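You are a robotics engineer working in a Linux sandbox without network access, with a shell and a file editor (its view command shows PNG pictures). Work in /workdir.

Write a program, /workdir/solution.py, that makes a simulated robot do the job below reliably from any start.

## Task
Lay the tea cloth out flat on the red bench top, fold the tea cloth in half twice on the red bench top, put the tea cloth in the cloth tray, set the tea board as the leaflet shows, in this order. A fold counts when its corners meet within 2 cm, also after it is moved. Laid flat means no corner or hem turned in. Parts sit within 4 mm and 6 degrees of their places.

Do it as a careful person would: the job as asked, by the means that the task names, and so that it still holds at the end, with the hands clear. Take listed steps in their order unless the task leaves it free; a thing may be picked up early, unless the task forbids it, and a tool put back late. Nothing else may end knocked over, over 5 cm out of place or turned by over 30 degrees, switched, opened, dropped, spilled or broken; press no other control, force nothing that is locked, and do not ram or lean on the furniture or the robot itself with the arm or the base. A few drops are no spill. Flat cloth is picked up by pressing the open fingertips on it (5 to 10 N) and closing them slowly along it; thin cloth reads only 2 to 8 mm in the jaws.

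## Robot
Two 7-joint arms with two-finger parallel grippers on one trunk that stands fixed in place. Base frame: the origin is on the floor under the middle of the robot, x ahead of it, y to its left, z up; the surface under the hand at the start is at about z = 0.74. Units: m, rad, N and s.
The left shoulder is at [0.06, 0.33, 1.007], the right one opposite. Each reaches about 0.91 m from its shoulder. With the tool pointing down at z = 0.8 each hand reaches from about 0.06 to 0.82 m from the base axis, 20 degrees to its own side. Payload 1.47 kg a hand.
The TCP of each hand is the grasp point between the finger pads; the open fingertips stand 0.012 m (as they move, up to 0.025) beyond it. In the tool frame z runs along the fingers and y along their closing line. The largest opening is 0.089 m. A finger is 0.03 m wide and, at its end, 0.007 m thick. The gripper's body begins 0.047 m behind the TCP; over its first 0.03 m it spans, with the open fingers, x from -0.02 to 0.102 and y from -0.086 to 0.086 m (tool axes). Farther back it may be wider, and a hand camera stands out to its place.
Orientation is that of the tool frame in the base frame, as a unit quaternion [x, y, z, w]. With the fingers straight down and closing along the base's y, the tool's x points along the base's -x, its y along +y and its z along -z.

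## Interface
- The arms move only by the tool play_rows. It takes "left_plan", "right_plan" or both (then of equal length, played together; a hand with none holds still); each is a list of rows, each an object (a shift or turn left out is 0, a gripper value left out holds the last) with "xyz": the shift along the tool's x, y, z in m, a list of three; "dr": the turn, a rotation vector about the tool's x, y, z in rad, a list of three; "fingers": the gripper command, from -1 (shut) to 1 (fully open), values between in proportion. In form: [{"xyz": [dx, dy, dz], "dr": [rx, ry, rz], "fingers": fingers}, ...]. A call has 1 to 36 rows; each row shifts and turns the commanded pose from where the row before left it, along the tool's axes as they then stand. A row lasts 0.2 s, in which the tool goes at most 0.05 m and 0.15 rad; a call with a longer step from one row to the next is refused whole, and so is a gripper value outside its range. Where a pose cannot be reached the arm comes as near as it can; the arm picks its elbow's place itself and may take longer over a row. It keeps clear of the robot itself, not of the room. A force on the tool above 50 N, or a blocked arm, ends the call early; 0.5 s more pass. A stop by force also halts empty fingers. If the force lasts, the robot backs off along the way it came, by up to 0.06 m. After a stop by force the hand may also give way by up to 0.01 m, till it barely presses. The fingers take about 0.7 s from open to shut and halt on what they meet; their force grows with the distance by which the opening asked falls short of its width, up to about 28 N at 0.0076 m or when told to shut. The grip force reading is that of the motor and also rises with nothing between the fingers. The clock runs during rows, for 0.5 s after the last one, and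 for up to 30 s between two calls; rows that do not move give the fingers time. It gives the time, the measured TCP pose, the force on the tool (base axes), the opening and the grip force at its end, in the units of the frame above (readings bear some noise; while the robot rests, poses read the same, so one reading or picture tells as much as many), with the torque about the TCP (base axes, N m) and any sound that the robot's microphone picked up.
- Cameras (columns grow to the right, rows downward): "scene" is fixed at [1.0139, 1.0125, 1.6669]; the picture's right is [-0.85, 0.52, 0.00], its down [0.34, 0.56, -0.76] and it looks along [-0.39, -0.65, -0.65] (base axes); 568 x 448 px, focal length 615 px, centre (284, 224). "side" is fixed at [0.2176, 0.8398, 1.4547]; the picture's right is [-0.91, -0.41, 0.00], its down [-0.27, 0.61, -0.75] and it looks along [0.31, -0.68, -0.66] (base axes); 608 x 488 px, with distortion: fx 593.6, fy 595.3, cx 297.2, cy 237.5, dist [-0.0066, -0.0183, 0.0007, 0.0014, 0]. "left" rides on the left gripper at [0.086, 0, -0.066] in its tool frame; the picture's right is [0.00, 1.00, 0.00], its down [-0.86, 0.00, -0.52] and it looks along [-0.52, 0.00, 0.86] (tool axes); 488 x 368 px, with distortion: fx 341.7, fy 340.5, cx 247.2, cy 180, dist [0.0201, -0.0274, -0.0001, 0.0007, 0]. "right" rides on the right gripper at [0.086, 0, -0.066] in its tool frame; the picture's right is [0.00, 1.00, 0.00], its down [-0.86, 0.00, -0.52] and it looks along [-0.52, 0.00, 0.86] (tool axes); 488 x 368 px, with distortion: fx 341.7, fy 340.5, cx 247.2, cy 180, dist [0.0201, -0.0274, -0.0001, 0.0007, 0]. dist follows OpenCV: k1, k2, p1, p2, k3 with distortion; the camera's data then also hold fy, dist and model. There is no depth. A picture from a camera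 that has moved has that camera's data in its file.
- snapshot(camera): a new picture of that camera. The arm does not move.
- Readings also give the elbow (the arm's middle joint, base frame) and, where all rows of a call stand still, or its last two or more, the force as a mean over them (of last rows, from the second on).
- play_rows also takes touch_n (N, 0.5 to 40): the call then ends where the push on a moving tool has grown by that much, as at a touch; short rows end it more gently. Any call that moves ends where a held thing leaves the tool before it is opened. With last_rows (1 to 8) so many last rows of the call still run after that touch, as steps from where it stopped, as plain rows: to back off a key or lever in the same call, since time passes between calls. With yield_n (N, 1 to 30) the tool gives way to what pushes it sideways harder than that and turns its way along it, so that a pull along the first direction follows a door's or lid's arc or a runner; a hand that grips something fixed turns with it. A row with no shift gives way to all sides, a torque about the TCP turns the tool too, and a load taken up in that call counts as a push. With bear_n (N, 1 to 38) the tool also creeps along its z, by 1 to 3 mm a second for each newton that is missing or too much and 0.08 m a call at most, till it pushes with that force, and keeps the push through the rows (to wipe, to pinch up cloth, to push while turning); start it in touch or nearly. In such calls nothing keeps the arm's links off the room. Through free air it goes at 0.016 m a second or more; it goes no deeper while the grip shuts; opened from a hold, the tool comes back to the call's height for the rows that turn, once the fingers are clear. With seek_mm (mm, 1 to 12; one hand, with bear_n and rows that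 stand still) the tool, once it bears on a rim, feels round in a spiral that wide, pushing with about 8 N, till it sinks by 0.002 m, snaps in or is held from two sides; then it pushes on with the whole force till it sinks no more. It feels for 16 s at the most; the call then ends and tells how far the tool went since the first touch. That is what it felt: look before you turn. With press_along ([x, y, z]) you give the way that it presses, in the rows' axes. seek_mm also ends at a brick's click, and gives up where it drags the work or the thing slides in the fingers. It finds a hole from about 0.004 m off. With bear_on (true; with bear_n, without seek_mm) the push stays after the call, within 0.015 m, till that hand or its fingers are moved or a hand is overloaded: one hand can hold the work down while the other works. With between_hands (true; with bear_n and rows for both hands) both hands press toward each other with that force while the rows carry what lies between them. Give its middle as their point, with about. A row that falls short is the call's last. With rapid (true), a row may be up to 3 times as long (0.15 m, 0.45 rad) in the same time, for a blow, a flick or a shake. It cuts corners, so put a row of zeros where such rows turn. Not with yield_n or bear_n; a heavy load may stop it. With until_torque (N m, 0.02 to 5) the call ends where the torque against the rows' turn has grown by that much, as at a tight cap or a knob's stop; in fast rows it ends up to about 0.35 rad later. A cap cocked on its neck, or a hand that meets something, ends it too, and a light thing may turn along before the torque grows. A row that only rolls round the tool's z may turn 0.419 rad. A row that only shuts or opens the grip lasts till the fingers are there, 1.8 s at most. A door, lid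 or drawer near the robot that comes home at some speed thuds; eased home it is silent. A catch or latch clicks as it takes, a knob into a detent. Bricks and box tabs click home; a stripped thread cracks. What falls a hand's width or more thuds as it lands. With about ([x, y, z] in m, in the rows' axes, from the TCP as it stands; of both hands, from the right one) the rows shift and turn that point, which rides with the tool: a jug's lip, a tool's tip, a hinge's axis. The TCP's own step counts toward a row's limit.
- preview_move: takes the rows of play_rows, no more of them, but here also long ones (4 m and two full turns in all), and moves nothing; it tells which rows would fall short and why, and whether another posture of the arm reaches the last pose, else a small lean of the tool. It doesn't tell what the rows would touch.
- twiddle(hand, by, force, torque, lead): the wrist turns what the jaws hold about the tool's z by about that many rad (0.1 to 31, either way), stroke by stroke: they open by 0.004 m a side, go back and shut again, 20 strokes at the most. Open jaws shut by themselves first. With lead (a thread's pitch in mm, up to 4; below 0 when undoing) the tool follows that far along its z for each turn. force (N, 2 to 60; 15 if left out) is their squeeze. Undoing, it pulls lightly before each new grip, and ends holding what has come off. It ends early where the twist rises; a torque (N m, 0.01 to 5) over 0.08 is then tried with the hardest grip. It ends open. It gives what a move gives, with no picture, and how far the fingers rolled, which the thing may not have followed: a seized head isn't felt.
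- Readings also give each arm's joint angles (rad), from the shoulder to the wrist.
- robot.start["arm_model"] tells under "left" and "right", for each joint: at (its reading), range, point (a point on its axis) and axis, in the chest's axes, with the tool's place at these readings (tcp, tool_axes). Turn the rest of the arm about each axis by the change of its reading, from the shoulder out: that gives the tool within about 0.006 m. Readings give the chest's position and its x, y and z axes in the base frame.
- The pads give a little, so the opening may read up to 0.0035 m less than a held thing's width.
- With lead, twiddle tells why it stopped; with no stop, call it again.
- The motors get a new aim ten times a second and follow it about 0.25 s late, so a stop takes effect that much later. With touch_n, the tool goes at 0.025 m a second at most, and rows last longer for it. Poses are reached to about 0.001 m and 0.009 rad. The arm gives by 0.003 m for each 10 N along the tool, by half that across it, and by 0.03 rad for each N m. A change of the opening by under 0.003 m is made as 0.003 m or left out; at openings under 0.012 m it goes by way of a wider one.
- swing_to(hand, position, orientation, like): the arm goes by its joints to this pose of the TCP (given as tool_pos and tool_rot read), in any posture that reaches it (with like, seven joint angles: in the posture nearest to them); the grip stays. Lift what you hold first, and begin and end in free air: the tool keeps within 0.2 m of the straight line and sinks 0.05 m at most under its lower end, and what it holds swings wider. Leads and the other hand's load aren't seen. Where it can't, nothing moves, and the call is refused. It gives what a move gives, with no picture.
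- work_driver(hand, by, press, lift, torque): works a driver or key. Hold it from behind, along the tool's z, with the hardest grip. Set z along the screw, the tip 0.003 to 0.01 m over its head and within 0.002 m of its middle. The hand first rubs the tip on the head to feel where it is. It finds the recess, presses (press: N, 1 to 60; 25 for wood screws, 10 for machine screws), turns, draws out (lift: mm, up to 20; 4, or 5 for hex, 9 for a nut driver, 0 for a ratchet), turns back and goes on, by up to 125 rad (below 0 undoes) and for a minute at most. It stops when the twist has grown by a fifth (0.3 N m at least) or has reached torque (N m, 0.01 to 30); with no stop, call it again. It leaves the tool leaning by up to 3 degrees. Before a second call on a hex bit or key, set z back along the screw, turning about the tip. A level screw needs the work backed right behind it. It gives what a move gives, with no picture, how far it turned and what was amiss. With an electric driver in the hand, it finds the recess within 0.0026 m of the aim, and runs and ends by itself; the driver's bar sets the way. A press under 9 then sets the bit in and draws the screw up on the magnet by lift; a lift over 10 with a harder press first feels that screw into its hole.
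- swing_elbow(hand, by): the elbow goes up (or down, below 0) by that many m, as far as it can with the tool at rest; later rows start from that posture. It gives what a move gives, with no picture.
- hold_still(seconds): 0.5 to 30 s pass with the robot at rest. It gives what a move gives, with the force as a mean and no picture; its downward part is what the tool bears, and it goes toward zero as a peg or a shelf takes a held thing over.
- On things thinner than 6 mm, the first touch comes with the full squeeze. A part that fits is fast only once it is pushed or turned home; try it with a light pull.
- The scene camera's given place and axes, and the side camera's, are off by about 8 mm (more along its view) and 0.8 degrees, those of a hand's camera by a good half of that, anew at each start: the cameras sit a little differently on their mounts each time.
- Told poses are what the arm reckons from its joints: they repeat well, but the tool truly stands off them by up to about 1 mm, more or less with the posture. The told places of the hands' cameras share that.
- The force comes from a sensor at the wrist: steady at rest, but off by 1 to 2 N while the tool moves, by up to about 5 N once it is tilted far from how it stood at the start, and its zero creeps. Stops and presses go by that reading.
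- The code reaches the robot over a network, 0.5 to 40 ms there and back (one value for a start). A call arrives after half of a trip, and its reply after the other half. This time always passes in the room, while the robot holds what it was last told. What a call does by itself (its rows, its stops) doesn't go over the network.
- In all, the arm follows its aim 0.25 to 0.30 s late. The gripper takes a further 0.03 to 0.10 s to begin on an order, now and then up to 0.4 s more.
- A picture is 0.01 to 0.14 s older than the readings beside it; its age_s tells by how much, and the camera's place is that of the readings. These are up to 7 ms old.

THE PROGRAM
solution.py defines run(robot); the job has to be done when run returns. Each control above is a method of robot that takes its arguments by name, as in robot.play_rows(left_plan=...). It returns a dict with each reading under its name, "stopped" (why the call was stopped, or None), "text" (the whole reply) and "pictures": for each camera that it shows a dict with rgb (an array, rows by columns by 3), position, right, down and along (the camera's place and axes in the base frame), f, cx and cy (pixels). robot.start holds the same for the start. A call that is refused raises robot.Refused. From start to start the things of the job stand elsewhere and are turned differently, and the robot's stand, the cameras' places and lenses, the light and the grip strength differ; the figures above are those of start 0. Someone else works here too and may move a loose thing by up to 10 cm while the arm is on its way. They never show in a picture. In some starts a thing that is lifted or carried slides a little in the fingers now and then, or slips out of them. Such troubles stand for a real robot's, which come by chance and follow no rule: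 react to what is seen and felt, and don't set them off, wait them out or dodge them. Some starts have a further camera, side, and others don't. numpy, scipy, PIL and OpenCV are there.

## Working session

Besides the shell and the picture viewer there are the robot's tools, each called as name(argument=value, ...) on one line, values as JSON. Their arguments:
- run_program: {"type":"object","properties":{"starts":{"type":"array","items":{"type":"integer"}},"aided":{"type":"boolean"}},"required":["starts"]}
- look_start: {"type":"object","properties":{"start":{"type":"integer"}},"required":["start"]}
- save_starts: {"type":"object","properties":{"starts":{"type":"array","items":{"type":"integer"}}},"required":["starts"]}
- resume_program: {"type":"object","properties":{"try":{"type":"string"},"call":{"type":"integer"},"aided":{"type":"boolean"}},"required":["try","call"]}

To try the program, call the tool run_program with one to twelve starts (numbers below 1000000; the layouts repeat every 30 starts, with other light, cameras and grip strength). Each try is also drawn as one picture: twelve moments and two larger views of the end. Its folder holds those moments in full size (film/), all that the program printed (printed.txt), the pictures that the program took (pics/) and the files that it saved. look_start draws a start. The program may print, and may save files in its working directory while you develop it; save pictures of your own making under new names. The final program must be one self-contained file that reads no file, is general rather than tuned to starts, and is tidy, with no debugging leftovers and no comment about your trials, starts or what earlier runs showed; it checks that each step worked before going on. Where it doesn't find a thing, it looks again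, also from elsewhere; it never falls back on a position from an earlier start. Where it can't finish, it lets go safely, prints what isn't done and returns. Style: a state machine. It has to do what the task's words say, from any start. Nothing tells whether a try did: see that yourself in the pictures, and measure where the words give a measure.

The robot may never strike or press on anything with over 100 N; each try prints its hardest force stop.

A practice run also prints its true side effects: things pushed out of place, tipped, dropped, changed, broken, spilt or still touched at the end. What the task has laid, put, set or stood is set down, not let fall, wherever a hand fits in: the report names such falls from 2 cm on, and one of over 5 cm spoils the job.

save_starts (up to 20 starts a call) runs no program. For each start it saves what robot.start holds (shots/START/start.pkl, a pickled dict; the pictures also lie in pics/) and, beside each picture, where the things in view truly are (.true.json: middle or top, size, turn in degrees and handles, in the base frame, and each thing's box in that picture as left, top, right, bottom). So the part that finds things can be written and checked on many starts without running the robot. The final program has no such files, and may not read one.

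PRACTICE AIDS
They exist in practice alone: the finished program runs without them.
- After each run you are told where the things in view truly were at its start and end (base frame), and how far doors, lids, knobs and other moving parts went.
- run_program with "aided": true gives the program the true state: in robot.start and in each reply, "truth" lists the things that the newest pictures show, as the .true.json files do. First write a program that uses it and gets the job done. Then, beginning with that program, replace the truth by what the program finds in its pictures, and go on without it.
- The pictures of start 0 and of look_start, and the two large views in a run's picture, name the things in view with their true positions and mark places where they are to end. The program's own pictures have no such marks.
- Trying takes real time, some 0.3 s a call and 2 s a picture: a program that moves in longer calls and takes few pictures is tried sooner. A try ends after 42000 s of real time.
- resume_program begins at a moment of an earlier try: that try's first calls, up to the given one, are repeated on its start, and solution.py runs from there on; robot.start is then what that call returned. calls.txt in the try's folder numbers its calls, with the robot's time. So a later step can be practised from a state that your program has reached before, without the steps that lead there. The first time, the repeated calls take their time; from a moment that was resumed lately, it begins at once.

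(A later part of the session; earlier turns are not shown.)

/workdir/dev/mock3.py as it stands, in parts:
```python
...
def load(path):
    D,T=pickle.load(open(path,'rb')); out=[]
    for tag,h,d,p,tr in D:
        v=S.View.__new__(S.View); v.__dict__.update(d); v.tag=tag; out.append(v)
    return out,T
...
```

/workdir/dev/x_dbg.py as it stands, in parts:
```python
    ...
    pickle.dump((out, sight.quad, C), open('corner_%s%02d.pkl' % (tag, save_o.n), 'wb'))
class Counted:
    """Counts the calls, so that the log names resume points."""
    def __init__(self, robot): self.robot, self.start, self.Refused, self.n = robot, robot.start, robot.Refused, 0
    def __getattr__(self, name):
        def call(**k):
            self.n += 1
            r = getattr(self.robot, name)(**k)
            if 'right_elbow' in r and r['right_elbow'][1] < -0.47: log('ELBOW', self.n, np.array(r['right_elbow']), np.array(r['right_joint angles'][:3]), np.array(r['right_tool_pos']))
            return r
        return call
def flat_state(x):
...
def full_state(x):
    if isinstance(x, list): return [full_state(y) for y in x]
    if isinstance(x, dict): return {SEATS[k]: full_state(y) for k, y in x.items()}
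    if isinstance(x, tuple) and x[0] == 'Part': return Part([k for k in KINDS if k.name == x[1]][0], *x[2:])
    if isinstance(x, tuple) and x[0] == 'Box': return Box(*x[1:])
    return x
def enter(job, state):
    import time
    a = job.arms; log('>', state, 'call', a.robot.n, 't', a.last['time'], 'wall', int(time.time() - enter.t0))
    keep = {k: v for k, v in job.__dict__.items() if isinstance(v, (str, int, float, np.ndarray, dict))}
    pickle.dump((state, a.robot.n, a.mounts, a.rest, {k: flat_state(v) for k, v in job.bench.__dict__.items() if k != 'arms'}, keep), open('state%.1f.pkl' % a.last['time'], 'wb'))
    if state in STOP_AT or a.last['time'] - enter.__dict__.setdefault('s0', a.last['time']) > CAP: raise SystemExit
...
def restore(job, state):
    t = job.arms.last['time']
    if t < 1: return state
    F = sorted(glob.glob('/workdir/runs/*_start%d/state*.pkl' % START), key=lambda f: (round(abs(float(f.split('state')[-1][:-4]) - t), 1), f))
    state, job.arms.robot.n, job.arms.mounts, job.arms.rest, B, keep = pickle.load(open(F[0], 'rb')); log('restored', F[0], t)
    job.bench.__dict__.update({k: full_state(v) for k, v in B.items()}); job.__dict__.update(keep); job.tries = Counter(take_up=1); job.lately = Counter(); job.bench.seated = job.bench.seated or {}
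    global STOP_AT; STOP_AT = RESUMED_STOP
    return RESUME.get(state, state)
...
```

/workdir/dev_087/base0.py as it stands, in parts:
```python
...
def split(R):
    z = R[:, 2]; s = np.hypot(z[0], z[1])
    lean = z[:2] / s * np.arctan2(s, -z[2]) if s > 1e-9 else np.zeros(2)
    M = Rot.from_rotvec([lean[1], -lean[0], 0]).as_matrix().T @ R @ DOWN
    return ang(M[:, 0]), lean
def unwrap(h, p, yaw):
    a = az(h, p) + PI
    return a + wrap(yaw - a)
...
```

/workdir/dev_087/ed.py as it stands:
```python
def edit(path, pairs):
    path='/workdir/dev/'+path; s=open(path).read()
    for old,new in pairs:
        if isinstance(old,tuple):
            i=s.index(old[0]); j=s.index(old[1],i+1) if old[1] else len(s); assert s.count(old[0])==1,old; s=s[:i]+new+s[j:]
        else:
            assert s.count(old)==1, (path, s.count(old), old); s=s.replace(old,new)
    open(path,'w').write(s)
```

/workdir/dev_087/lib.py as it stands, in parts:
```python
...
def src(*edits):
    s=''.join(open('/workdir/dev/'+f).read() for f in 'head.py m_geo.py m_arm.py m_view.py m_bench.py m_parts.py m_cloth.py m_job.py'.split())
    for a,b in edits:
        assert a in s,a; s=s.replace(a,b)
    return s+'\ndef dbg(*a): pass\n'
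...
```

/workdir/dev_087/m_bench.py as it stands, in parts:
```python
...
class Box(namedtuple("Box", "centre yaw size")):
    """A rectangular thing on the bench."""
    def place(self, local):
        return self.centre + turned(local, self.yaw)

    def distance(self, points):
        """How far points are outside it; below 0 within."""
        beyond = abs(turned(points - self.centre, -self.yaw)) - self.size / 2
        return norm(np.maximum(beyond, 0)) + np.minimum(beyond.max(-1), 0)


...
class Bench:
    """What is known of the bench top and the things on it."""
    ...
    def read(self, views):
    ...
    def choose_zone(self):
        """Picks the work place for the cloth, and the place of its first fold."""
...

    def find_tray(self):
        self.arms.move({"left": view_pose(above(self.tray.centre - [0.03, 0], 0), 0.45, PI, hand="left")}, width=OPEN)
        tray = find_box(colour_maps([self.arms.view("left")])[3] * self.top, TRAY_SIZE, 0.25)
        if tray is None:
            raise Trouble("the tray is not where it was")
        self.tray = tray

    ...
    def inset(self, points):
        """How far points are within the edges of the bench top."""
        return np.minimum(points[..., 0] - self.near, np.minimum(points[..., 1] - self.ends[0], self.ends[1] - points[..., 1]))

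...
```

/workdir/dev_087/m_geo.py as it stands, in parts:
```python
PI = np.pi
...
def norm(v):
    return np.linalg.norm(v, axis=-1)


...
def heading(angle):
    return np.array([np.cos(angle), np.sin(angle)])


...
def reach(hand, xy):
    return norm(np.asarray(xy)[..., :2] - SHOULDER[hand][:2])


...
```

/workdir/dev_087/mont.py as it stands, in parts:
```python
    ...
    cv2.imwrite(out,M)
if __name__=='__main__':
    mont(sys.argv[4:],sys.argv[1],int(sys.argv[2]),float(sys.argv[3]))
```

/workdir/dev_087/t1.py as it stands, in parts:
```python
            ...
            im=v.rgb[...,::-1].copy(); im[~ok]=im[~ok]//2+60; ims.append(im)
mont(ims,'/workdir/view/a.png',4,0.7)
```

```bash
cd /workdir; cat dev/m_parts.py
```

```text
# The place of a part on the board: its recess, the level of its foot, and that of the rim it passes.
Seat = namedtuple("Seat", "kind recess base rim")
SEATS = (Seat(POT, 0, 0.012, BOARD_TOP), Seat(STRAINER, 0, 0.0375, 0.074), Seat(LID, 0, 0.07, 0.0825),
         Seat(CADDY, 1, 0.012, BOARD_TOP), *(Seat(CUP, recess, 0.012, BOARD_TOP) for recess in (2, 3, 4, 5)))
LEANS = (0, 0.15, -0.15, 0.3, -0.3, 0.45, -0.45, 0.6)


def grip_pose(kind, at, base, yaw, lean):
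    """The pose that holds an upright part. The hand leans about its closing line, away from the camera's side."""
    height = base + kind.grip + tip_length(kind.width) * np.cos(lean) + 0.013 * abs(np.sin(lean)) * (kind.height - kind.grip < 0.015)
    pose = np.r_[above(at, height), yaw, -lean * heading(yaw)]
    pose[:2] -= np.clip(height - base - kind.height + 0.004, 0, None) * np.tan(lean) * -heading(yaw)
    return pose


def in_reach(hand, pose):
    return 0.18 < wrist_distance(hand, pose) < 0.636 and abs(twist(hand, pose, pose[3])) < 2.45


class Parts:
    """Moves the parts of the tea set."""

    def __init__(self, arms, bench):
        self.arms, self.bench = arms, bench

    def best_pose(self, hand, poses, width, skip):
        """The cost and the pose of the best of those poses that are in reach and have room."""
        other = {OTHER[hand]: self.arms.rest[OTHER[hand]]}
        poses = [pose for pose in poses if in_reach(hand, pose) and arm_gap({hand: pose, **other}) > 0.03]
        if not poses:
            return np.inf, None
        gaps = self.bench.gaps(poses, width, skip)
        strain = np.array([abs(twist(hand, pose, pose[3])) for pose in poses])
        costs = np.where(gaps > 0.001, 100 * np.maximum(0.018 - gaps, 0) + 0.05 * strain + np.maximum(strain - 2, 0), np.inf)
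        return costs.min(), poses[np.argmin(costs)]

    def holding(self, hand, part, at, base, lean, play):
        """The best pose to hold a part at a place, with the jaws wider than it by some play."""
        poses = [grip_pose(part.kind, at, base, easy_yaw(hand, at) + turn, lean) for turn in np.linspace(-2.4, 2.4, 25)]
        return self.best_pose(hand, poses, part.kind.width + play, [part])

    def plan(self, hand, part, at, base, play):
        """The cost, lean and both end poses of a carry."""
        best = (np.inf, 0, None, None)
        for lean in LEANS:
            if 2 * abs(lean) < best[0]:
                (first, start), (second, end) = (self.holding(hand, part, *place, lean, room)
                                                 for place, room in (((part.at, part.base), 0.02), ((at, base), play)))
                best = min(best, (first + second + 2 * abs(lean), lean, start, end), key=lambda option: option[0])
        return best

    def route(self, hand, end, shape, margin, floor, skip=(), lean=None):
        """The lowest short way to a pose that clears all things. With a lean, it keeps a part upright."""
        start = self.arms.pose(hand)
        ends = np.array([start, end])
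        ends[:, 3] = [twist(hand, pose, pose[3]) for pose in ends]
        middle, length = ends[:, :2].mean(0), norm(ends[1, :2] - ends[0, :2])
        side = across(unit(ends[1, :2] - ends[0, :2]))
        share = np.linspace(0, 1, 4 + int(length / 0.015))[:, None]
        best = (np.inf, None)
        for bow in sorted(np.arange(-0.3, 0.31, 0.03), key=abs):
            for skew in (1, 0.5, 2):
                poses = ends[0] + share * (ends[1] - ends[0])
                poses[:, :2] += bow * side * np.sin(PI * share ** skew)
                cost = norm(np.diff(poses[:, :2], axis=0)).sum()
                if cost >= best[0] or abs(bow) > length:
                    continue
                poses[:, 3] += [easy_yaw(hand, pose) for pose in poses]
                if lean is not None:
                    poses[:, 4:] = [-lean * heading(yaw) for yaw in poses[:, 3]]
                    poses[:, 2] = floor
                centres = placed(poses, shape)
                distances, heights = self.bench.surroundings(centres, skip)
                room = shape[:, 3:] + margin * (heights < 0.125)
                over = (shape[:, 3:] + max(margin, 0.01)) * np.sqrt(np.maximum(1 - (distances.clip(0) / room) ** 2, 0))
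                lifts = np.where(distances < room, BENCH_Z + heights + over - centres[..., 2:], 0)
                lifts = ndimage.maximum_filter1d(lifts.max((1, 2)).clip(0), 3)
                poses[:, 2] += lifts
                cost += 15 * lifts.max() + 15 * lifts.mean() + 5 * np.maximum(0.33 - reach(hand, poses), 0).mean()
                cost += 2 * np.mean(self.bench.inset(poses) < 0.03) * (lean is not None)
                if cost < best[0] and all(in_reach(hand, pose) for pose in poses[1:-1:2]):
                    best = (cost, poses)
        if best[1] is None:
            raise Trouble("the %s hand has no free way" % hand)
        return best[1]

    def retire(self, hand):
        arms = self.arms
        if norm(arms.pose(hand)[:3] - arms.rest[hand][:3]) > 0.03:
            arms.move({hand: [*self.route(hand, arms.rest[hand], hand_shape(OPEN), 0.02, 0)[2:-1:2], arms.rest[hand]]})
        arms.park([hand])

    def travel(self, hand, pose, width):
        """Takes an empty hand to a pose, with the other one out of the way."""
        self.retire(OTHER[hand])
        self.arms.move({hand: [*self.route(hand, pose, hand_shape(OPEN), 0.02, 0)[2:-1:2], pose]}, width=width)

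    def inspect(self, hand, at, base, yaw):
        """Looks at a place from near by. Returns the parts that show."""
        options = [(abs(turn) + 10 * (distance - 0.2), view_pose(above(at, base + 0.04), distance, yaw + turn, 0.35, hand))
                   for distance in (0.2, 0.26, 0.34) for turn in np.arange(-2.4, 2.5, 0.6)]
        for _, pose in sorted(options, key=lambda option: option[0]):
            if in_reach(hand, pose) and self.bench.gaps([pose], OPEN)[0] > 0.03:
                self.travel(hand, pose, OPEN)
                return find_parts(self.arms.view(hand), base)
        raise Trouble("the %s hand cannot look at a part" % hand)

    def locate(self, hand, part, yaw):
        """Finds the place of a part anew from near by, if need be from several sides."""
        for turn in (0, 1.2, -1.2, 0):
            seen = [other.at for other in self.inspect(hand, part.at, part.base, yaw + turn)
                    if other.kind is part.kind and norm(other.at - part.at) < 0.03]
            if seen:
                moved, part.at = norm(seen[0] - part.at), seen[0]
                if moved < 0.015:
                    return
        raise Trouble("the %s is not where it was" % part.kind.name)

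    def take(self, hand, part, at, base, play):
        """Takes a part for a carry. Returns the lean and the pose at the carry's end."""
        arms, kind = self.arms, part.kind
        start = self.plan(hand, part, at, base, play)[2]
        self.locate(hand, part, easy_yaw(hand, part.at) if start is None else start[3])
        _, lean, start, end = self.plan(hand, part, at, base, play)
        if start is None:
            raise Trouble("the %s cannot be taken" % kind.name)
        dbg(part_error, arms, part, "seen lean %.2f twists %.1f %.1f" % (lean, twist(hand, start, start[3]), twist(hand, end, end[3])))
        over = start + [0, 0, kind.height - kind.grip + 0.015, 0, 0, 0]
        self.travel(hand, over + [0, 0, 0.04, 0, 0, 0], kind.width + 0.02)
        if arms.move({hand: [over, start]}, step=0.005, touch_n=6):
            arms.shift([hand], [0, 0, 0.07], rapid=False)
            raise Trouble("the hand met something over the " + kind.name)
        arms.grip([hand], 0)
        if abs(arms.width(hand) - kind.width + 0.001) > 0.005:
            dbg(log, "width", arms.width(hand))
            self.let_go(hand, kind.width + 0.02)
            raise Trouble("the grip on the %s is not right" % kind.name)
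        return lean, end

    def let_go(self, hand, width):
        self.arms.grip([hand], width)
        self.arms.shift([hand], [0, 0, 0.05], step=0.025, rapid=False)

    def carry(self, hand, part, lean, end, rim, skip=()):
        """Carries a part low over the bench till it hangs over the rim of its place."""
        arms, kind = self.arms, part.kind
        start = arms.pose(hand)
        shape = hand_shape(kind.width)
        bottom = above(part.at, part.base + 0.004) - start[:3] + np.c_[(kind.radius - 0.004) * FAN[::4], np.zeros(8)]
        shape = np.vstack([shape, np.c_[bottom @ rotation(start), np.full(8, 0.004)]])
        floor = start[2] - part.base + 0.01
        margin = np.clip(self.bench.gaps([start, end], kind.width, [part, *skip]).min() - 0.004, 0.002, 0.01)
        poses = self.route(hand, end, shape, margin, floor, [part, *skip], lean)
        hover = np.r_[end[:2], floor + rim - 0.002, end[3:]]
        poses[-1, 2] = max(poses[-1, 2], hover[2])
        dbg(log, "   carry", len(poses), "top %.3f" % (poses[:, 2].max() - floor), "w", arms.width(hand), "lean", lean, "gap %.3f" % margin, poses[np.argmax(poses[:, 2])][:4], end[:4])
        arms.move({hand: [*poses, hover]}, step=0.02)

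    def lower(self, hand, pose):
        """Lowers a part till it bears on something. Returns how far above the pose that is."""
        arms = self.arms
        for _ in range(2):
            arms.move({hand: np.r_[pose[:2], arms.pose(hand)[2] - 0.001, pose[3:]]}, step=0.005, touch_n=4)
        dbg(log, "   hover", (arms.pose(hand) - pose)[:2] * 1000)
        arms.move({hand: pose - [0, 0, 0.025, 0, 0, 0]}, step=0.003, touch_n=4)
        return arms.pose(hand)[2] - pose[2]

    @contextmanager
    def holding_on(self, hand, kind):
        """Lets go of a part after a carry; if that went wrong, it is first lowered where it hangs."""
        try:
            yield
        except Trouble:
            dbg(log, "   CARRY FAILED", self.arms.width(hand), self.arms.pose(hand), self.arms.last["time"])
            if self.arms.width(hand) > kind.width - 0.008:
                self.arms.shift([hand], [0, 0, BENCH_Z + 0.02 - self.arms.pose(hand)[2]], step=0.004, touch_n=4)
            raise
        finally:
            self.let_go(hand, kind.width + 0.009)

    def relay(self, hand, part, at):
        """Stands a part at another place of the bench."""
        lean, end = self.take(hand, part, at, 0.0, 0.02)
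        with self.holding_on(hand, part.kind):
            self.carry(hand, part, lean, end, 0.0)
            self.lower(hand, end)
        part.at, part.base = at, 0.0

    def seat(self, part, seat):
        """Sets a part into its place on the board, or else stands it back where it was."""
        arms, bench = self.arms, self.bench
        at = bench.place_of(seat)
        lean, end = self.take("left", part, at, seat.base, 0.008)
        start = arms.pose("left")
        with self.holding_on("left", part.kind):
            self.carry("left", part, lean, end, seat.rim)
            short = self.lower("left", end)
            dbg(log, "   SEAT", part.kind.name, "dz %.4f" % short, (arms.pose("left")[:2] - end[:2]) * 1000)
            if short > 0.003:
                arms.play({"left": [{}] * 3}, bear_n=8, seek_mm=4, press_along=(rotation(end).T @ [0, 0, -1]).tolist())
                short = arms.pose("left")[2] - end[2]
                dbg(log, "   SEEK dz %.4f" % short, (arms.pose("left")[:2] - end[:2]) * 1000)
            if short > 0.003:
                arms.shift(["left"], [0, 0, seat.rim + 0.008 - seat.base], step=0.01)
                self.carry("left", Part(part.kind, at, seat.rim + 0.008), lean, start, 0.0, [part])
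                self.lower("left", start)
        if abs(short + 0.002) > 0.005:
            raise Trouble("the %s does not go into its place" % part.kind.name)
        part.at, part.base = at, seat.base
        bench.loose.remove(part)
        bench.seated[seat] = part

    def review_board(self):
        """Looks where the board is, whether the parts on it are in their places, and whether others stand on it."""
        bench = self.bench
        self.travel("left", bench.board_pose(0.36), OPEN)
        view = self.arms.view("left")
        bench.take_board(fit_board([view], bench.board, self.arms.mounts["left"], False)[0])
        dbg(save_board, self, view)
        for recess in {seat.recess for seat in bench.seated}:
            seat = max((seat for seat in bench.seated if seat.recess == recess), key=lambda seat: seat.base)
            at = bench.place_of(seat)
            looks = chain([find_parts(view, seat.base)], (self.inspect("left", at, seat.base, easy_yaw("left", at) + turn) for turn in (0, 1.5, -1.5)))
            if not any(part.kind is seat.kind and norm(part.at - at) < 0.005 for parts in looks for part in parts):
                print("the %s is not in its place" % seat.kind.name)
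                dbg(log, "NOT IN PLACE", seat.kind.name, seat.recess)
                del bench.seated[seat]
        return view

    def strays(self, view, seat):
        """The parts for a seat that stand on the board without having been set there."""
        bench = self.bench
        parts = [part for part in find_parts(view, seat.base) if norm(part.at - bench.place_of(seat)) < 0.008]
        parts += [part for part in find_parts(view, BOARD_TOP) if bench.board.distance(part.at) < 0
                  and all(norm(part.at - other.at) > 0.025 for other in parts + list(bench.seated.values()))]
        return [part for part in parts if part.kind is seat.kind]

    def move_aside(self, part, cost):
        """Stands a part at the free place with the least cost, by the hand that does it best, if one can."""
        bench = self.bench
        places = MAP.points()[::4, ::4].reshape(-1, 2)
        places = places[bench.inset(places) > 0.05]
        distances, heights = bench.surroundings(places, [part])
        room = (distances - np.where(heights > 0.066, 0.05, 0)).min(-1)
        costs = np.where(room > 0.05, cost(places) + 5 * np.maximum(0.07 - room, 0), np.inf)
        best = (np.inf, None, None)
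        for hand in HANDS:
            if any(np.isfinite(self.holding(hand, part, part.at, part.base, lean, 0.02)[0]) for lean in LEANS):
                own = np.where(abs(reach(hand, places) - 0.485) < 0.215, costs, np.inf)
                for index in np.argsort(own)[:120:8]:
                    if own[index] < best[0]:
                        effort = self.plan(hand, part, places[index], 0.0, 0.02)[0] + 20 * max(0.3 - reach(hand, part.at), 0)
                        best = min(best, (own[index] + effort, hand, places[index]), key=lambda option: option[0])
                        if np.isfinite(effort):
                            break
        if best[1] is None:
            return False
        dbg(log, "relay", part.kind.name, best[1], part.at, best[2])
        self.relay(best[1], part, best[2])
        return True

    def bring_near(self, part, seat):
        """Hands a part on along the bench if the left hand cannot take it to the board. Returns whether it did."""
        if 0.28 < reach("left", part.at) < 0.7 and np.isfinite(self.plan("left", part, self.bench.place_of(seat), seat.base, 0.008)[0]):
            return False
        if not self.move_aside(part, lambda places: norm(places - part.at) + 10 * np.maximum(abs(reach("left", places) - 0.48) - 0.14, 0)
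                               + 10 * np.maximum(self.arms.rest["right"][1] + 0.33 - places[:, 1], 0) + (norm(places - part.at) < 0.05)):
            raise Trouble("the %s is out of reach" % part.kind.name)
        return True
```

```bash
cd /workdir; cat dev/lib.py; cat dev/mock3.py | head -60; cat dev/seq.sh dev/pics.sh; ls runs | tail -30; ls runs/087_start287 | head -80 | tr '\n' ' '
```

```text
import sys,json,glob,pickle,cv2,numpy as np
sys.path.insert(0,'/workdir/dev'); from mont import mont
def src(*edits):
    s=''.join(open('/workdir/dev/'+f).read() for f in 'head.py m_geo.py m_arm.py m_view.py m_bench.py m_parts.py m_cloth.py m_job.py'.split())
    for a,b in edits:
        assert a in s,a; s=s.replace(a,b)
    return s+'\ndef dbg(*a): pass\n'
def pic(f):
    d=json.load(open(f[:-4]+'.json')); d['rgb']=cv2.imread(f)[...,::-1].copy(); return d
"""kinematic mock of the whole job with real survey data and a drawn cloth: catches exceptions, hand gaps and reach"""
import sys,pickle,os,time,inspect; sys.path.insert(0,'/workdir'); sys.path.insert(0,'/workdir/dev')
os.makedirs('/tmp/mock',exist_ok=True)
import numpy as np,cv2
start=pickle.load(open('/workdir/shots/0/start.pkl','rb')); os.chdir('/tmp/mock')
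import solution as S
from scipy.spatial.transform import Rotation as Rot
QUIET='-q' in sys.argv
L0=S.log
if QUIET: S.log=lambda *a: L0(*a) if str(a[0]).startswith(('TROUBLE','stow','zone','Trace','SHORT')) or 'Error' in str(a[0]) else None
def load(path):
    D,T=pickle.load(open(path,'rb')); out=[]
    for tag,h,d,p,tr in D:
        v=S.View.__new__(S.View); v.__dict__.update(d); v.tag=tag; out.append(v)
    return out,T
def stack(): 
    f=sys._getframe(); n=[]
    while f: n.append(f.f_code.co_name); f=f.f_back
    return n
class Robot:
    class Refused(Exception): pass
    def __init__(s): s.start=dict(start); s.r=dict(s.start); s.r['left_joint angles']=s.r['right_joint angles']=[0]*7; s.n=0; s.told=set(); s.hangs=0; s.judged=0
    def rep(s,**k): s.n+=1; return dict(s.r,stopped=None,text='',**k)
    def warn(s,tag,*a):
        key=(tag,[n for n in stack() if n not in ('stack','warn','play_rows','play2','nudge','call','play','move','shift')][0])
        if key not in s.told: s.told.add(key); print('  ',*key,*a)
    def play_rows(s,left_plan=None,right_plan=None,**o):
        assert not(left_plan and right_plan) or len(left_plan)==len(right_plan)
        part='take' in stack()
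        if 'lower' in stack() and o.get('touch_n') and abs(np.sum([r['xyz'] for r in left_plan or right_plan],0)[2])>.015:
            h='left' if left_plan else 'right'; s.play2(left_plan,right_plan,part); s.r[h+'_tool_pos']=s.r[h+'_tool_pos']+[0,0,.025]; return dict(s.rep(),stopped='touch')
        return s.play2(left_plan,right_plan,part)
    def play2(s,left_plan,right_plan,part):
        for i in range(len(left_plan or right_plan)):
            assert i<36
            for h,P in(('left',left_plan),('right',right_plan)):
                if not P: continue
                r=P[i]; R=Rot.from_quat(s.r[h+'_tool_rot']); assert S.norm(r.get('xyz',[0]))<=.0501 and S.norm(r.get('dr',[0]))<=.1501,r
                s.r[h+'_tool_pos']=np.array(s.r[h+'_tool_pos'])+R.apply(r.get('xyz',[0,0,0]))
                s.r[h+'_tool_rot']=(R*Rot.from_rotvec(r.get('dr',[0,0,0]))).as_quat()
                if 'fingers' in r:
                    w=(r['fingers']+1)/2*.089; s.r[h+'_width']=w if w>0 else s.r[h+'_width']-.021 if part else .004 if 'squeeze_corner' in stack() else .0024
            a=S.Arms(s); a.last=s.r; g=S.arm_gap({h:a.pose(h) for h in S.HANDS})
            if g<0.0: s.warn('GAP',round(g,3),a.pose('left'),a.pose('right'))
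            for h in S.HANDS:
                p=a.pose(h); d=S.wrist_distance(h,p)
                if d>.655 or d<.15: s.warn('REACH '+h,round(d,3),p)
                if abs(S.twist(h,p,p[3]))>2.8: s.warn('TWIST '+h,round(S.twist(h,p,p[3]),2),p)
                b=Robot.job.bench
                if b.zone is not None and not part and p[2]<1.0 and not {'carry','let_go','lower','seat','take_up'}&set(stack()):
                    sh=S.hand_shape(s.r[h+'_width']); C=p[:3]+sh[:,:3]@S.rotation(p).T; cl=b.clutter; b.clutter=cl&False; D,H=b.surroundings(C); b.clutter=cl
                    G=np.hypot(np.maximum(D,0),np.maximum(C[:,2:]-.74-H,0))-sh[:,3:]
                    if G.min()<0 and 'stow' not in stack(): s.warn('HIT '+h,round(G.min(),3),'height',H[np.argmin(G.min(0))],p)
        s.r['time']+=.2*(i+1)+.5
        return s.rep()
    def swing_to(s,hand,position,orientation,like=None): s.r[hand+'_tool_pos']=position; s.r[hand+'_tool_rot']=orientation; return s.rep()
    def hold_still(s,seconds): s.r['time']+=seconds; return s.rep()
    def snapshot(s,camera):
        if camera=='scene': return dict(truth=[])
        N=stack(); b=Robot.job.bench
#!/bin/bash
# seq.sh PREFIX : compact state sequence of each run
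cd /workdir; python3 - $1 <<'Q'
import sys,glob,re
for d in sorted(glob.glob('runs/%s_*'%sys.argv[1])):
    out=[];wall=0;last=None
    for l in open(d+'/log.txt'):
        if l.startswith('>'):
            w=l.split(); wall=w[-1]; s=w[1]
            k={'judge':'','clear':'c','hang':'h','take_up':'UP','open_kite':'K','lay_anew':'A','smooth':'S','draw_hem':'D','slide_heap':'sl','tow':'t','set_board':'b','wake':''}.get(s,s)
            if k: out.append(k+('@'+w[3] if s in('fold','stow','turn_over') else ''))
            last=s
        elif l.startswith('TROUBLE'): out.append('!'+('' if 'let_go' in l else '('+' '.join(l.split()[2:5])+')'))
        elif last=='judge' and ' sides ' in l:
            m=re.search(r'(o\d+) .*area +([\d.]+).*true \(?([\w.]+)',l); out.append('[%s %s]'%(m[1],m[3]))
        elif 'max2d' in l and l.startswith('   '): out.append('<'+l.split()[1]+'>')
        elif l.startswith('zone'): out.append(l.strip()[4:].split('parts')[0])
    print(d[-3:],'wall',wall,' '.join(out).replace('c c','cc').replace('c c','cc').replace('h h','hh').replace('h h','hh'))
Q
#!/bin/bash
# pics.sh cols scale RUN:first-last ... : montage of o*.png
cd /workdir; python3 - "$@" <<'Q'
import sys,glob,os,numpy as np; sys.path.insert(0,'/workdir/dev'); from mont import mont
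cols=int(sys.argv[1]); F=[];L=[]
for a in sys.argv[3:]:
    r,n=a.split(':'); p,s=r.split('.'); d=glob.glob('runs/%s_start%s*'%(p,s))[0]; N=[]
    for x in n.split(','):
        x=[int(y) for y in x.split('-')]; N+=range(x[0],x[-1]+1)
    for k in N:
        f=d+'/o%02d.png'%k
        if os.path.exists(f): F.append(f); L.append('%s o%d'%(s,k))
mont(F,'view/a.png',cols,float(sys.argv[2]),L)
Q
083_start250
083_start251
083_start252
083_start255
083_start259
083_start261
083_start263
083_start269
084_start245
085_start245
086_start245
087_start270
087_start273
087_start274
087_start276
087_start278
087_start279
087_start283
087_start284
087_start286
087_start287
087_start288
087_start290
088_start255
089_start287
090_start287
091_start287
092_start287
093_start287
094_start287
board00.pkl board01.pkl board02.pkl board03.pkl board04.pkl board05.pkl board06.pkl board07.pkl calls.txt film film.png log.txt o01.png o02.png o03.png o04.png o05.png o06.png o07.png o08.png o09.png o10.png o11.png o12.png o13.png pics printed.txt sight01.pkl sight02.pkl sight03.pkl sight04.pkl sight05.pkl sight06.pkl sight07.pkl sight08.pkl sight10.pkl sight11.pkl sight12.pkl sight13.pkl solution.py state0.0.pkl state102.8.pkl state1029.8.pkl state1074.5.pkl state1110.3.pkl state1152.6.pkl state127.3.pkl state163.1.pkl state198.0.pkl state199.8.pkl state209.4.pkl state227.2.pkl state236.8.pkl state265.6.pkl state275.1.pkl state316.4.pkl state326.0.pkl state342.5.pkl state352.0.pkl state395.1.pkl state403.6.pkl state441.1.pkl state451.9.pkl state541.3.pkl state579.9.pkl state587.8.pkl state637.0.pkl state667.4.pkl state710.5.pkl state742.7.pkl state77.4.pkl state787.9.pkl state817.1.pkl state860.8.pkl state892.8.pkl state933.3.pkl state962.9.pkl state993.7.pkl 
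```

```bash
cd /workdir; cat > dev/plan_tow.py <<'Q'
import sys; sys.path.insert(0,'/workdir/dev')
from lib import *
exec(src()); exec(open('/workdir/dev/x_dbg.py').read().split('def enter')[0].split('class Counted')[1].split('return call')[1])
def benches():
    out={}
    for d in sorted(glob.glob('/workdir/runs/0[789]*_start*')):
        F=sorted(glob.glob(d+'/state*.pkl'),key=lambda f:float(f.split('state')[-1][:-4]))
        if len(F)<2: continue
        try: B=pickle.load(open(F[1],'rb'))[4]
        except Exception: continue
        if B.get('zone') is None: continue
        b=Bench(None); b.__dict__.update({k:full_state(v) for k,v in B.items()}); b.seated={}
        out[int(d.split('start')[-1].split('_')[0])%30]=b
    return dict(sorted(out.items()))
def draw(b,L,tracks=(),scale=330):
    im=np.full((300,560,3),255,np.uint8)
    px=lambda p:(int((1.0-p[1])*scale),int((1.0-p[0])*scale))
    def box(B,c): cv2.polylines(im,[np.array([px(B.place(np.array(s)*B.size/2)) for s in((1,1),(1,-1),(-1,-1),(-1,1))])],True,c,1)
    box(b.board,(0,140,255)); box(b.tray,(0,160,0)); box(b.leaflet,(0,0,0))
    cv2.line(im,px([b.near,b.ends[0]]),px([b.near,b.ends[1]]),(0,0,255),1); cv2.line(im,px([1,b.ends[1]]),px([b.near,b.ends[1]]),(0,0,255),1)
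    cv2.circle(im,px([.06,.33]),int(.72*scale),(200,200,200),1)
    for p in b.loose: cv2.circle(im,px(p.at),int(p.kind.radius*scale),(255,0,0),1)
    for B in tracks: box(B,(200,0,200))
    cv2.putText(im,str(L),(5,20),0,.6,(0,0,0),1); return im
if __name__=='__main__':
    ims=[]
    for L,b in benches().items():
        b.choose_zone()
        P,Y=b.tow_track(b.fold+[-0.129,0.074],0.0)
        ims.append(draw(b,L,[Box(p+.075*heading(y),y,np.array([.15,.15])) for p,y in list(zip(P,Y))[::-3]]))
        print(L,b.zone,b.fold,'len %.2f'%norm(np.diff(P,axis=0)).sum(),'turn %.2f %.2f'%(Y.max(),Y[-1]),'R %.3f'%(norm(np.diff(P,axis=0))/abs(np.diff(Y)+1e-9)).min())
    while len(ims)%4: ims.append(ims[0]*0+255)
    cv2.imwrite('/workdir/view/a.png',np.vstack([np.hstack(ims[i:i+4]) for i in range(0,len(ims),4)]))
Q
cd dev; cat > /tmp/e.py <<'Q'
from ed import edit
edit('m_bench.py',[('''    def find_tray(self):''','''    def tow_track(self, tail, yaw):
        """A smooth way along which the folded cloth can be drawn into the tray: places of its trailing edge, and headings."""
        share = np.linspace(0, 1, 30)[:, None]
        weights = np.hstack([(1 - share) ** 3, 3 * share * (1 - share) ** 2, 3 * share ** 2 * (1 - share), share ** 3])
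        outline = np.array([(x, y) for x in (0, 0.075, 0.15) for y in (-0.075, 0, 0.075)])
        options = []
        for side, run_up, first, last in product(range(4), (0.03, 0.09), *[(0.04, 0.07, 0.1, 0.14, 0.2, 0.28)] * 2):
            inward = heading(self.tray.yaw + side * PI / 2)
            end = self.tray.centre - 0.075 * inward
            gate = end - run_up * inward
            knots = np.array([tail, tail + first * heading(yaw), gate - last * inward, gate])
            places = np.vstack([weights @ knots, np.linspace(gate, end, 5)[1:]])
            steps = np.gradient(places, axis=0)
            yaws = np.unwrap(np.r_[yaw, np.arctan2(steps[1:, 1], steps[1:, 0])])
            ways = np.c_[np.cos(yaws), np.sin(yaws)]
            cloth = places[:, None] + outline[:, :1] * ways[:, None] + outline[:, 1:] * ways[:, None, ::-1] * [-1, 1]
            lengths, bends = norm(np.diff(places, axis=0)), abs(np.diff(yaws))
            on_board = (self.board.distance(cloth) < 0.005).mean(1)
            options.append((lengths.sum() + 0.1 * bends.sum() + 2 * np.maximum(bends - lengths / 0.11, 0).sum() + 10 * on_board[1:] @ lengths
                            + 3 * abs(yaws[np.argmax(self.tray.distance(cloth).min(1) < 0)] - yaws[-1]) ** 2
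                            + 30 * max(0.03 - self.leaflet.distance(cloth).min(), 0) + 30 * max(-self.inset(cloth).min() - 0.01, 0)
                            + 20 * max(abs(reach("left", places + 0.11 * ways) - 0.5).max() - 0.22, 0), places, yaws))
        return min(options, key=lambda option: option[0])[1:]

    def find_tray(self):''')])
Q
PYTHONPATH=. python3 /tmp/e.py; cd ..; time python3 dev/plan_tow.py
```

```text
0 [0.52 0.  ] [0.48 0.  ] len 0.36 turn 1.15 0.23 R 0.042
1 [0.48 0.  ] [0.47 0.  ] len 0.63 turn 1.48 1.48 R 0.204
2 [0.485 0.   ] [0.47 0.  ] len 0.58 turn 1.53 1.10 R 0.105
3 [ 0.465 -0.14 ] [ 0.455 -0.14 ] len 0.87 turn 1.62 0.19 R 0.094
4 [ 0.48  -0.135] [ 0.47  -0.135] len 0.51 turn 1.52 1.52 R 0.071
5 [0.48 0.  ] [0.47 0.  ] len 0.59 turn 1.73 1.73 R 0.194
6 [ 0.575 -0.03 ] [ 0.535 -0.03 ] len 0.63 turn 1.52 1.52 R 0.112
7 [ 0.52  -0.015] [ 0.48  -0.015] len 0.82 turn 1.76 1.76 R 0.319
8 [ 0.46 -0.02] [ 0.47 -0.02] len 0.47 turn 1.27 1.27 R 0.061
9 [ 0.52  -0.055] [ 0.48  -0.055] len 0.53 turn 1.55 1.55 R 0.059
10 [0.48  0.015] [0.47  0.015] len 0.46 turn 1.12 1.10 R 0.153
11 [ 0.525 -0.05 ] [ 0.485 -0.05 ] len 0.57 turn 1.13 1.13 R 0.240
12 [0.48 0.02] [0.47 0.02] len 0.65 turn 1.78 0.54 R 0.060
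13 [0.48  0.025] [0.47  0.025] len 0.50 turn 1.24 1.24 R 0.127
14 [0.48 0.  ] [0.47 0.  ] len 0.48 turn 1.66 1.66 R 0.052
15 [0.395 0.015] [0.415 0.015] len 0.52 turn 1.48 1.48 R 0.103
16 [ 0.525 -0.045] [ 0.485 -0.045] len 0.63 turn 1.48 1.48 R 0.080
17 [0.52 0.  ] [0.48 0.  ] len 0.43 turn 0.94 0.40 R 0.116
18 [ 0.545 -0.055] [ 0.535 -0.055] len 0.36 turn 1.33 -0.02 R 0.040
19 [0.52 0.  ] [0.48 0.  ] len 0.66 turn 1.14 1.13 R 0.118
20 [0.52 0.01] [0.48 0.01] len 0.66 turn 1.76 0.33 R 0.065
21 [ 0.465 -0.01 ] [ 0.47 -0.01] len 0.49 turn 1.27 1.27 R 0.114
23 [ 0.455 -0.045] [ 0.47  -0.045] len 0.66 turn 1.44 1.41 R 0.231
26 [ 0.48  -0.095] [ 0.47  -0.095] len 0.54 turn 1.55 1.55 R 0.157
27 [ 0.425 -0.02 ] [ 0.45 -0.02] len 0.60 turn 1.48 1.48 R 0.176
29 [ 0.47  -0.125] [ 0.47  -0.125] len 0.55 turn 1.41 1.41 R 0.048
real	0m3.808s
user	0m3.212s
sys	0m0.361s
```

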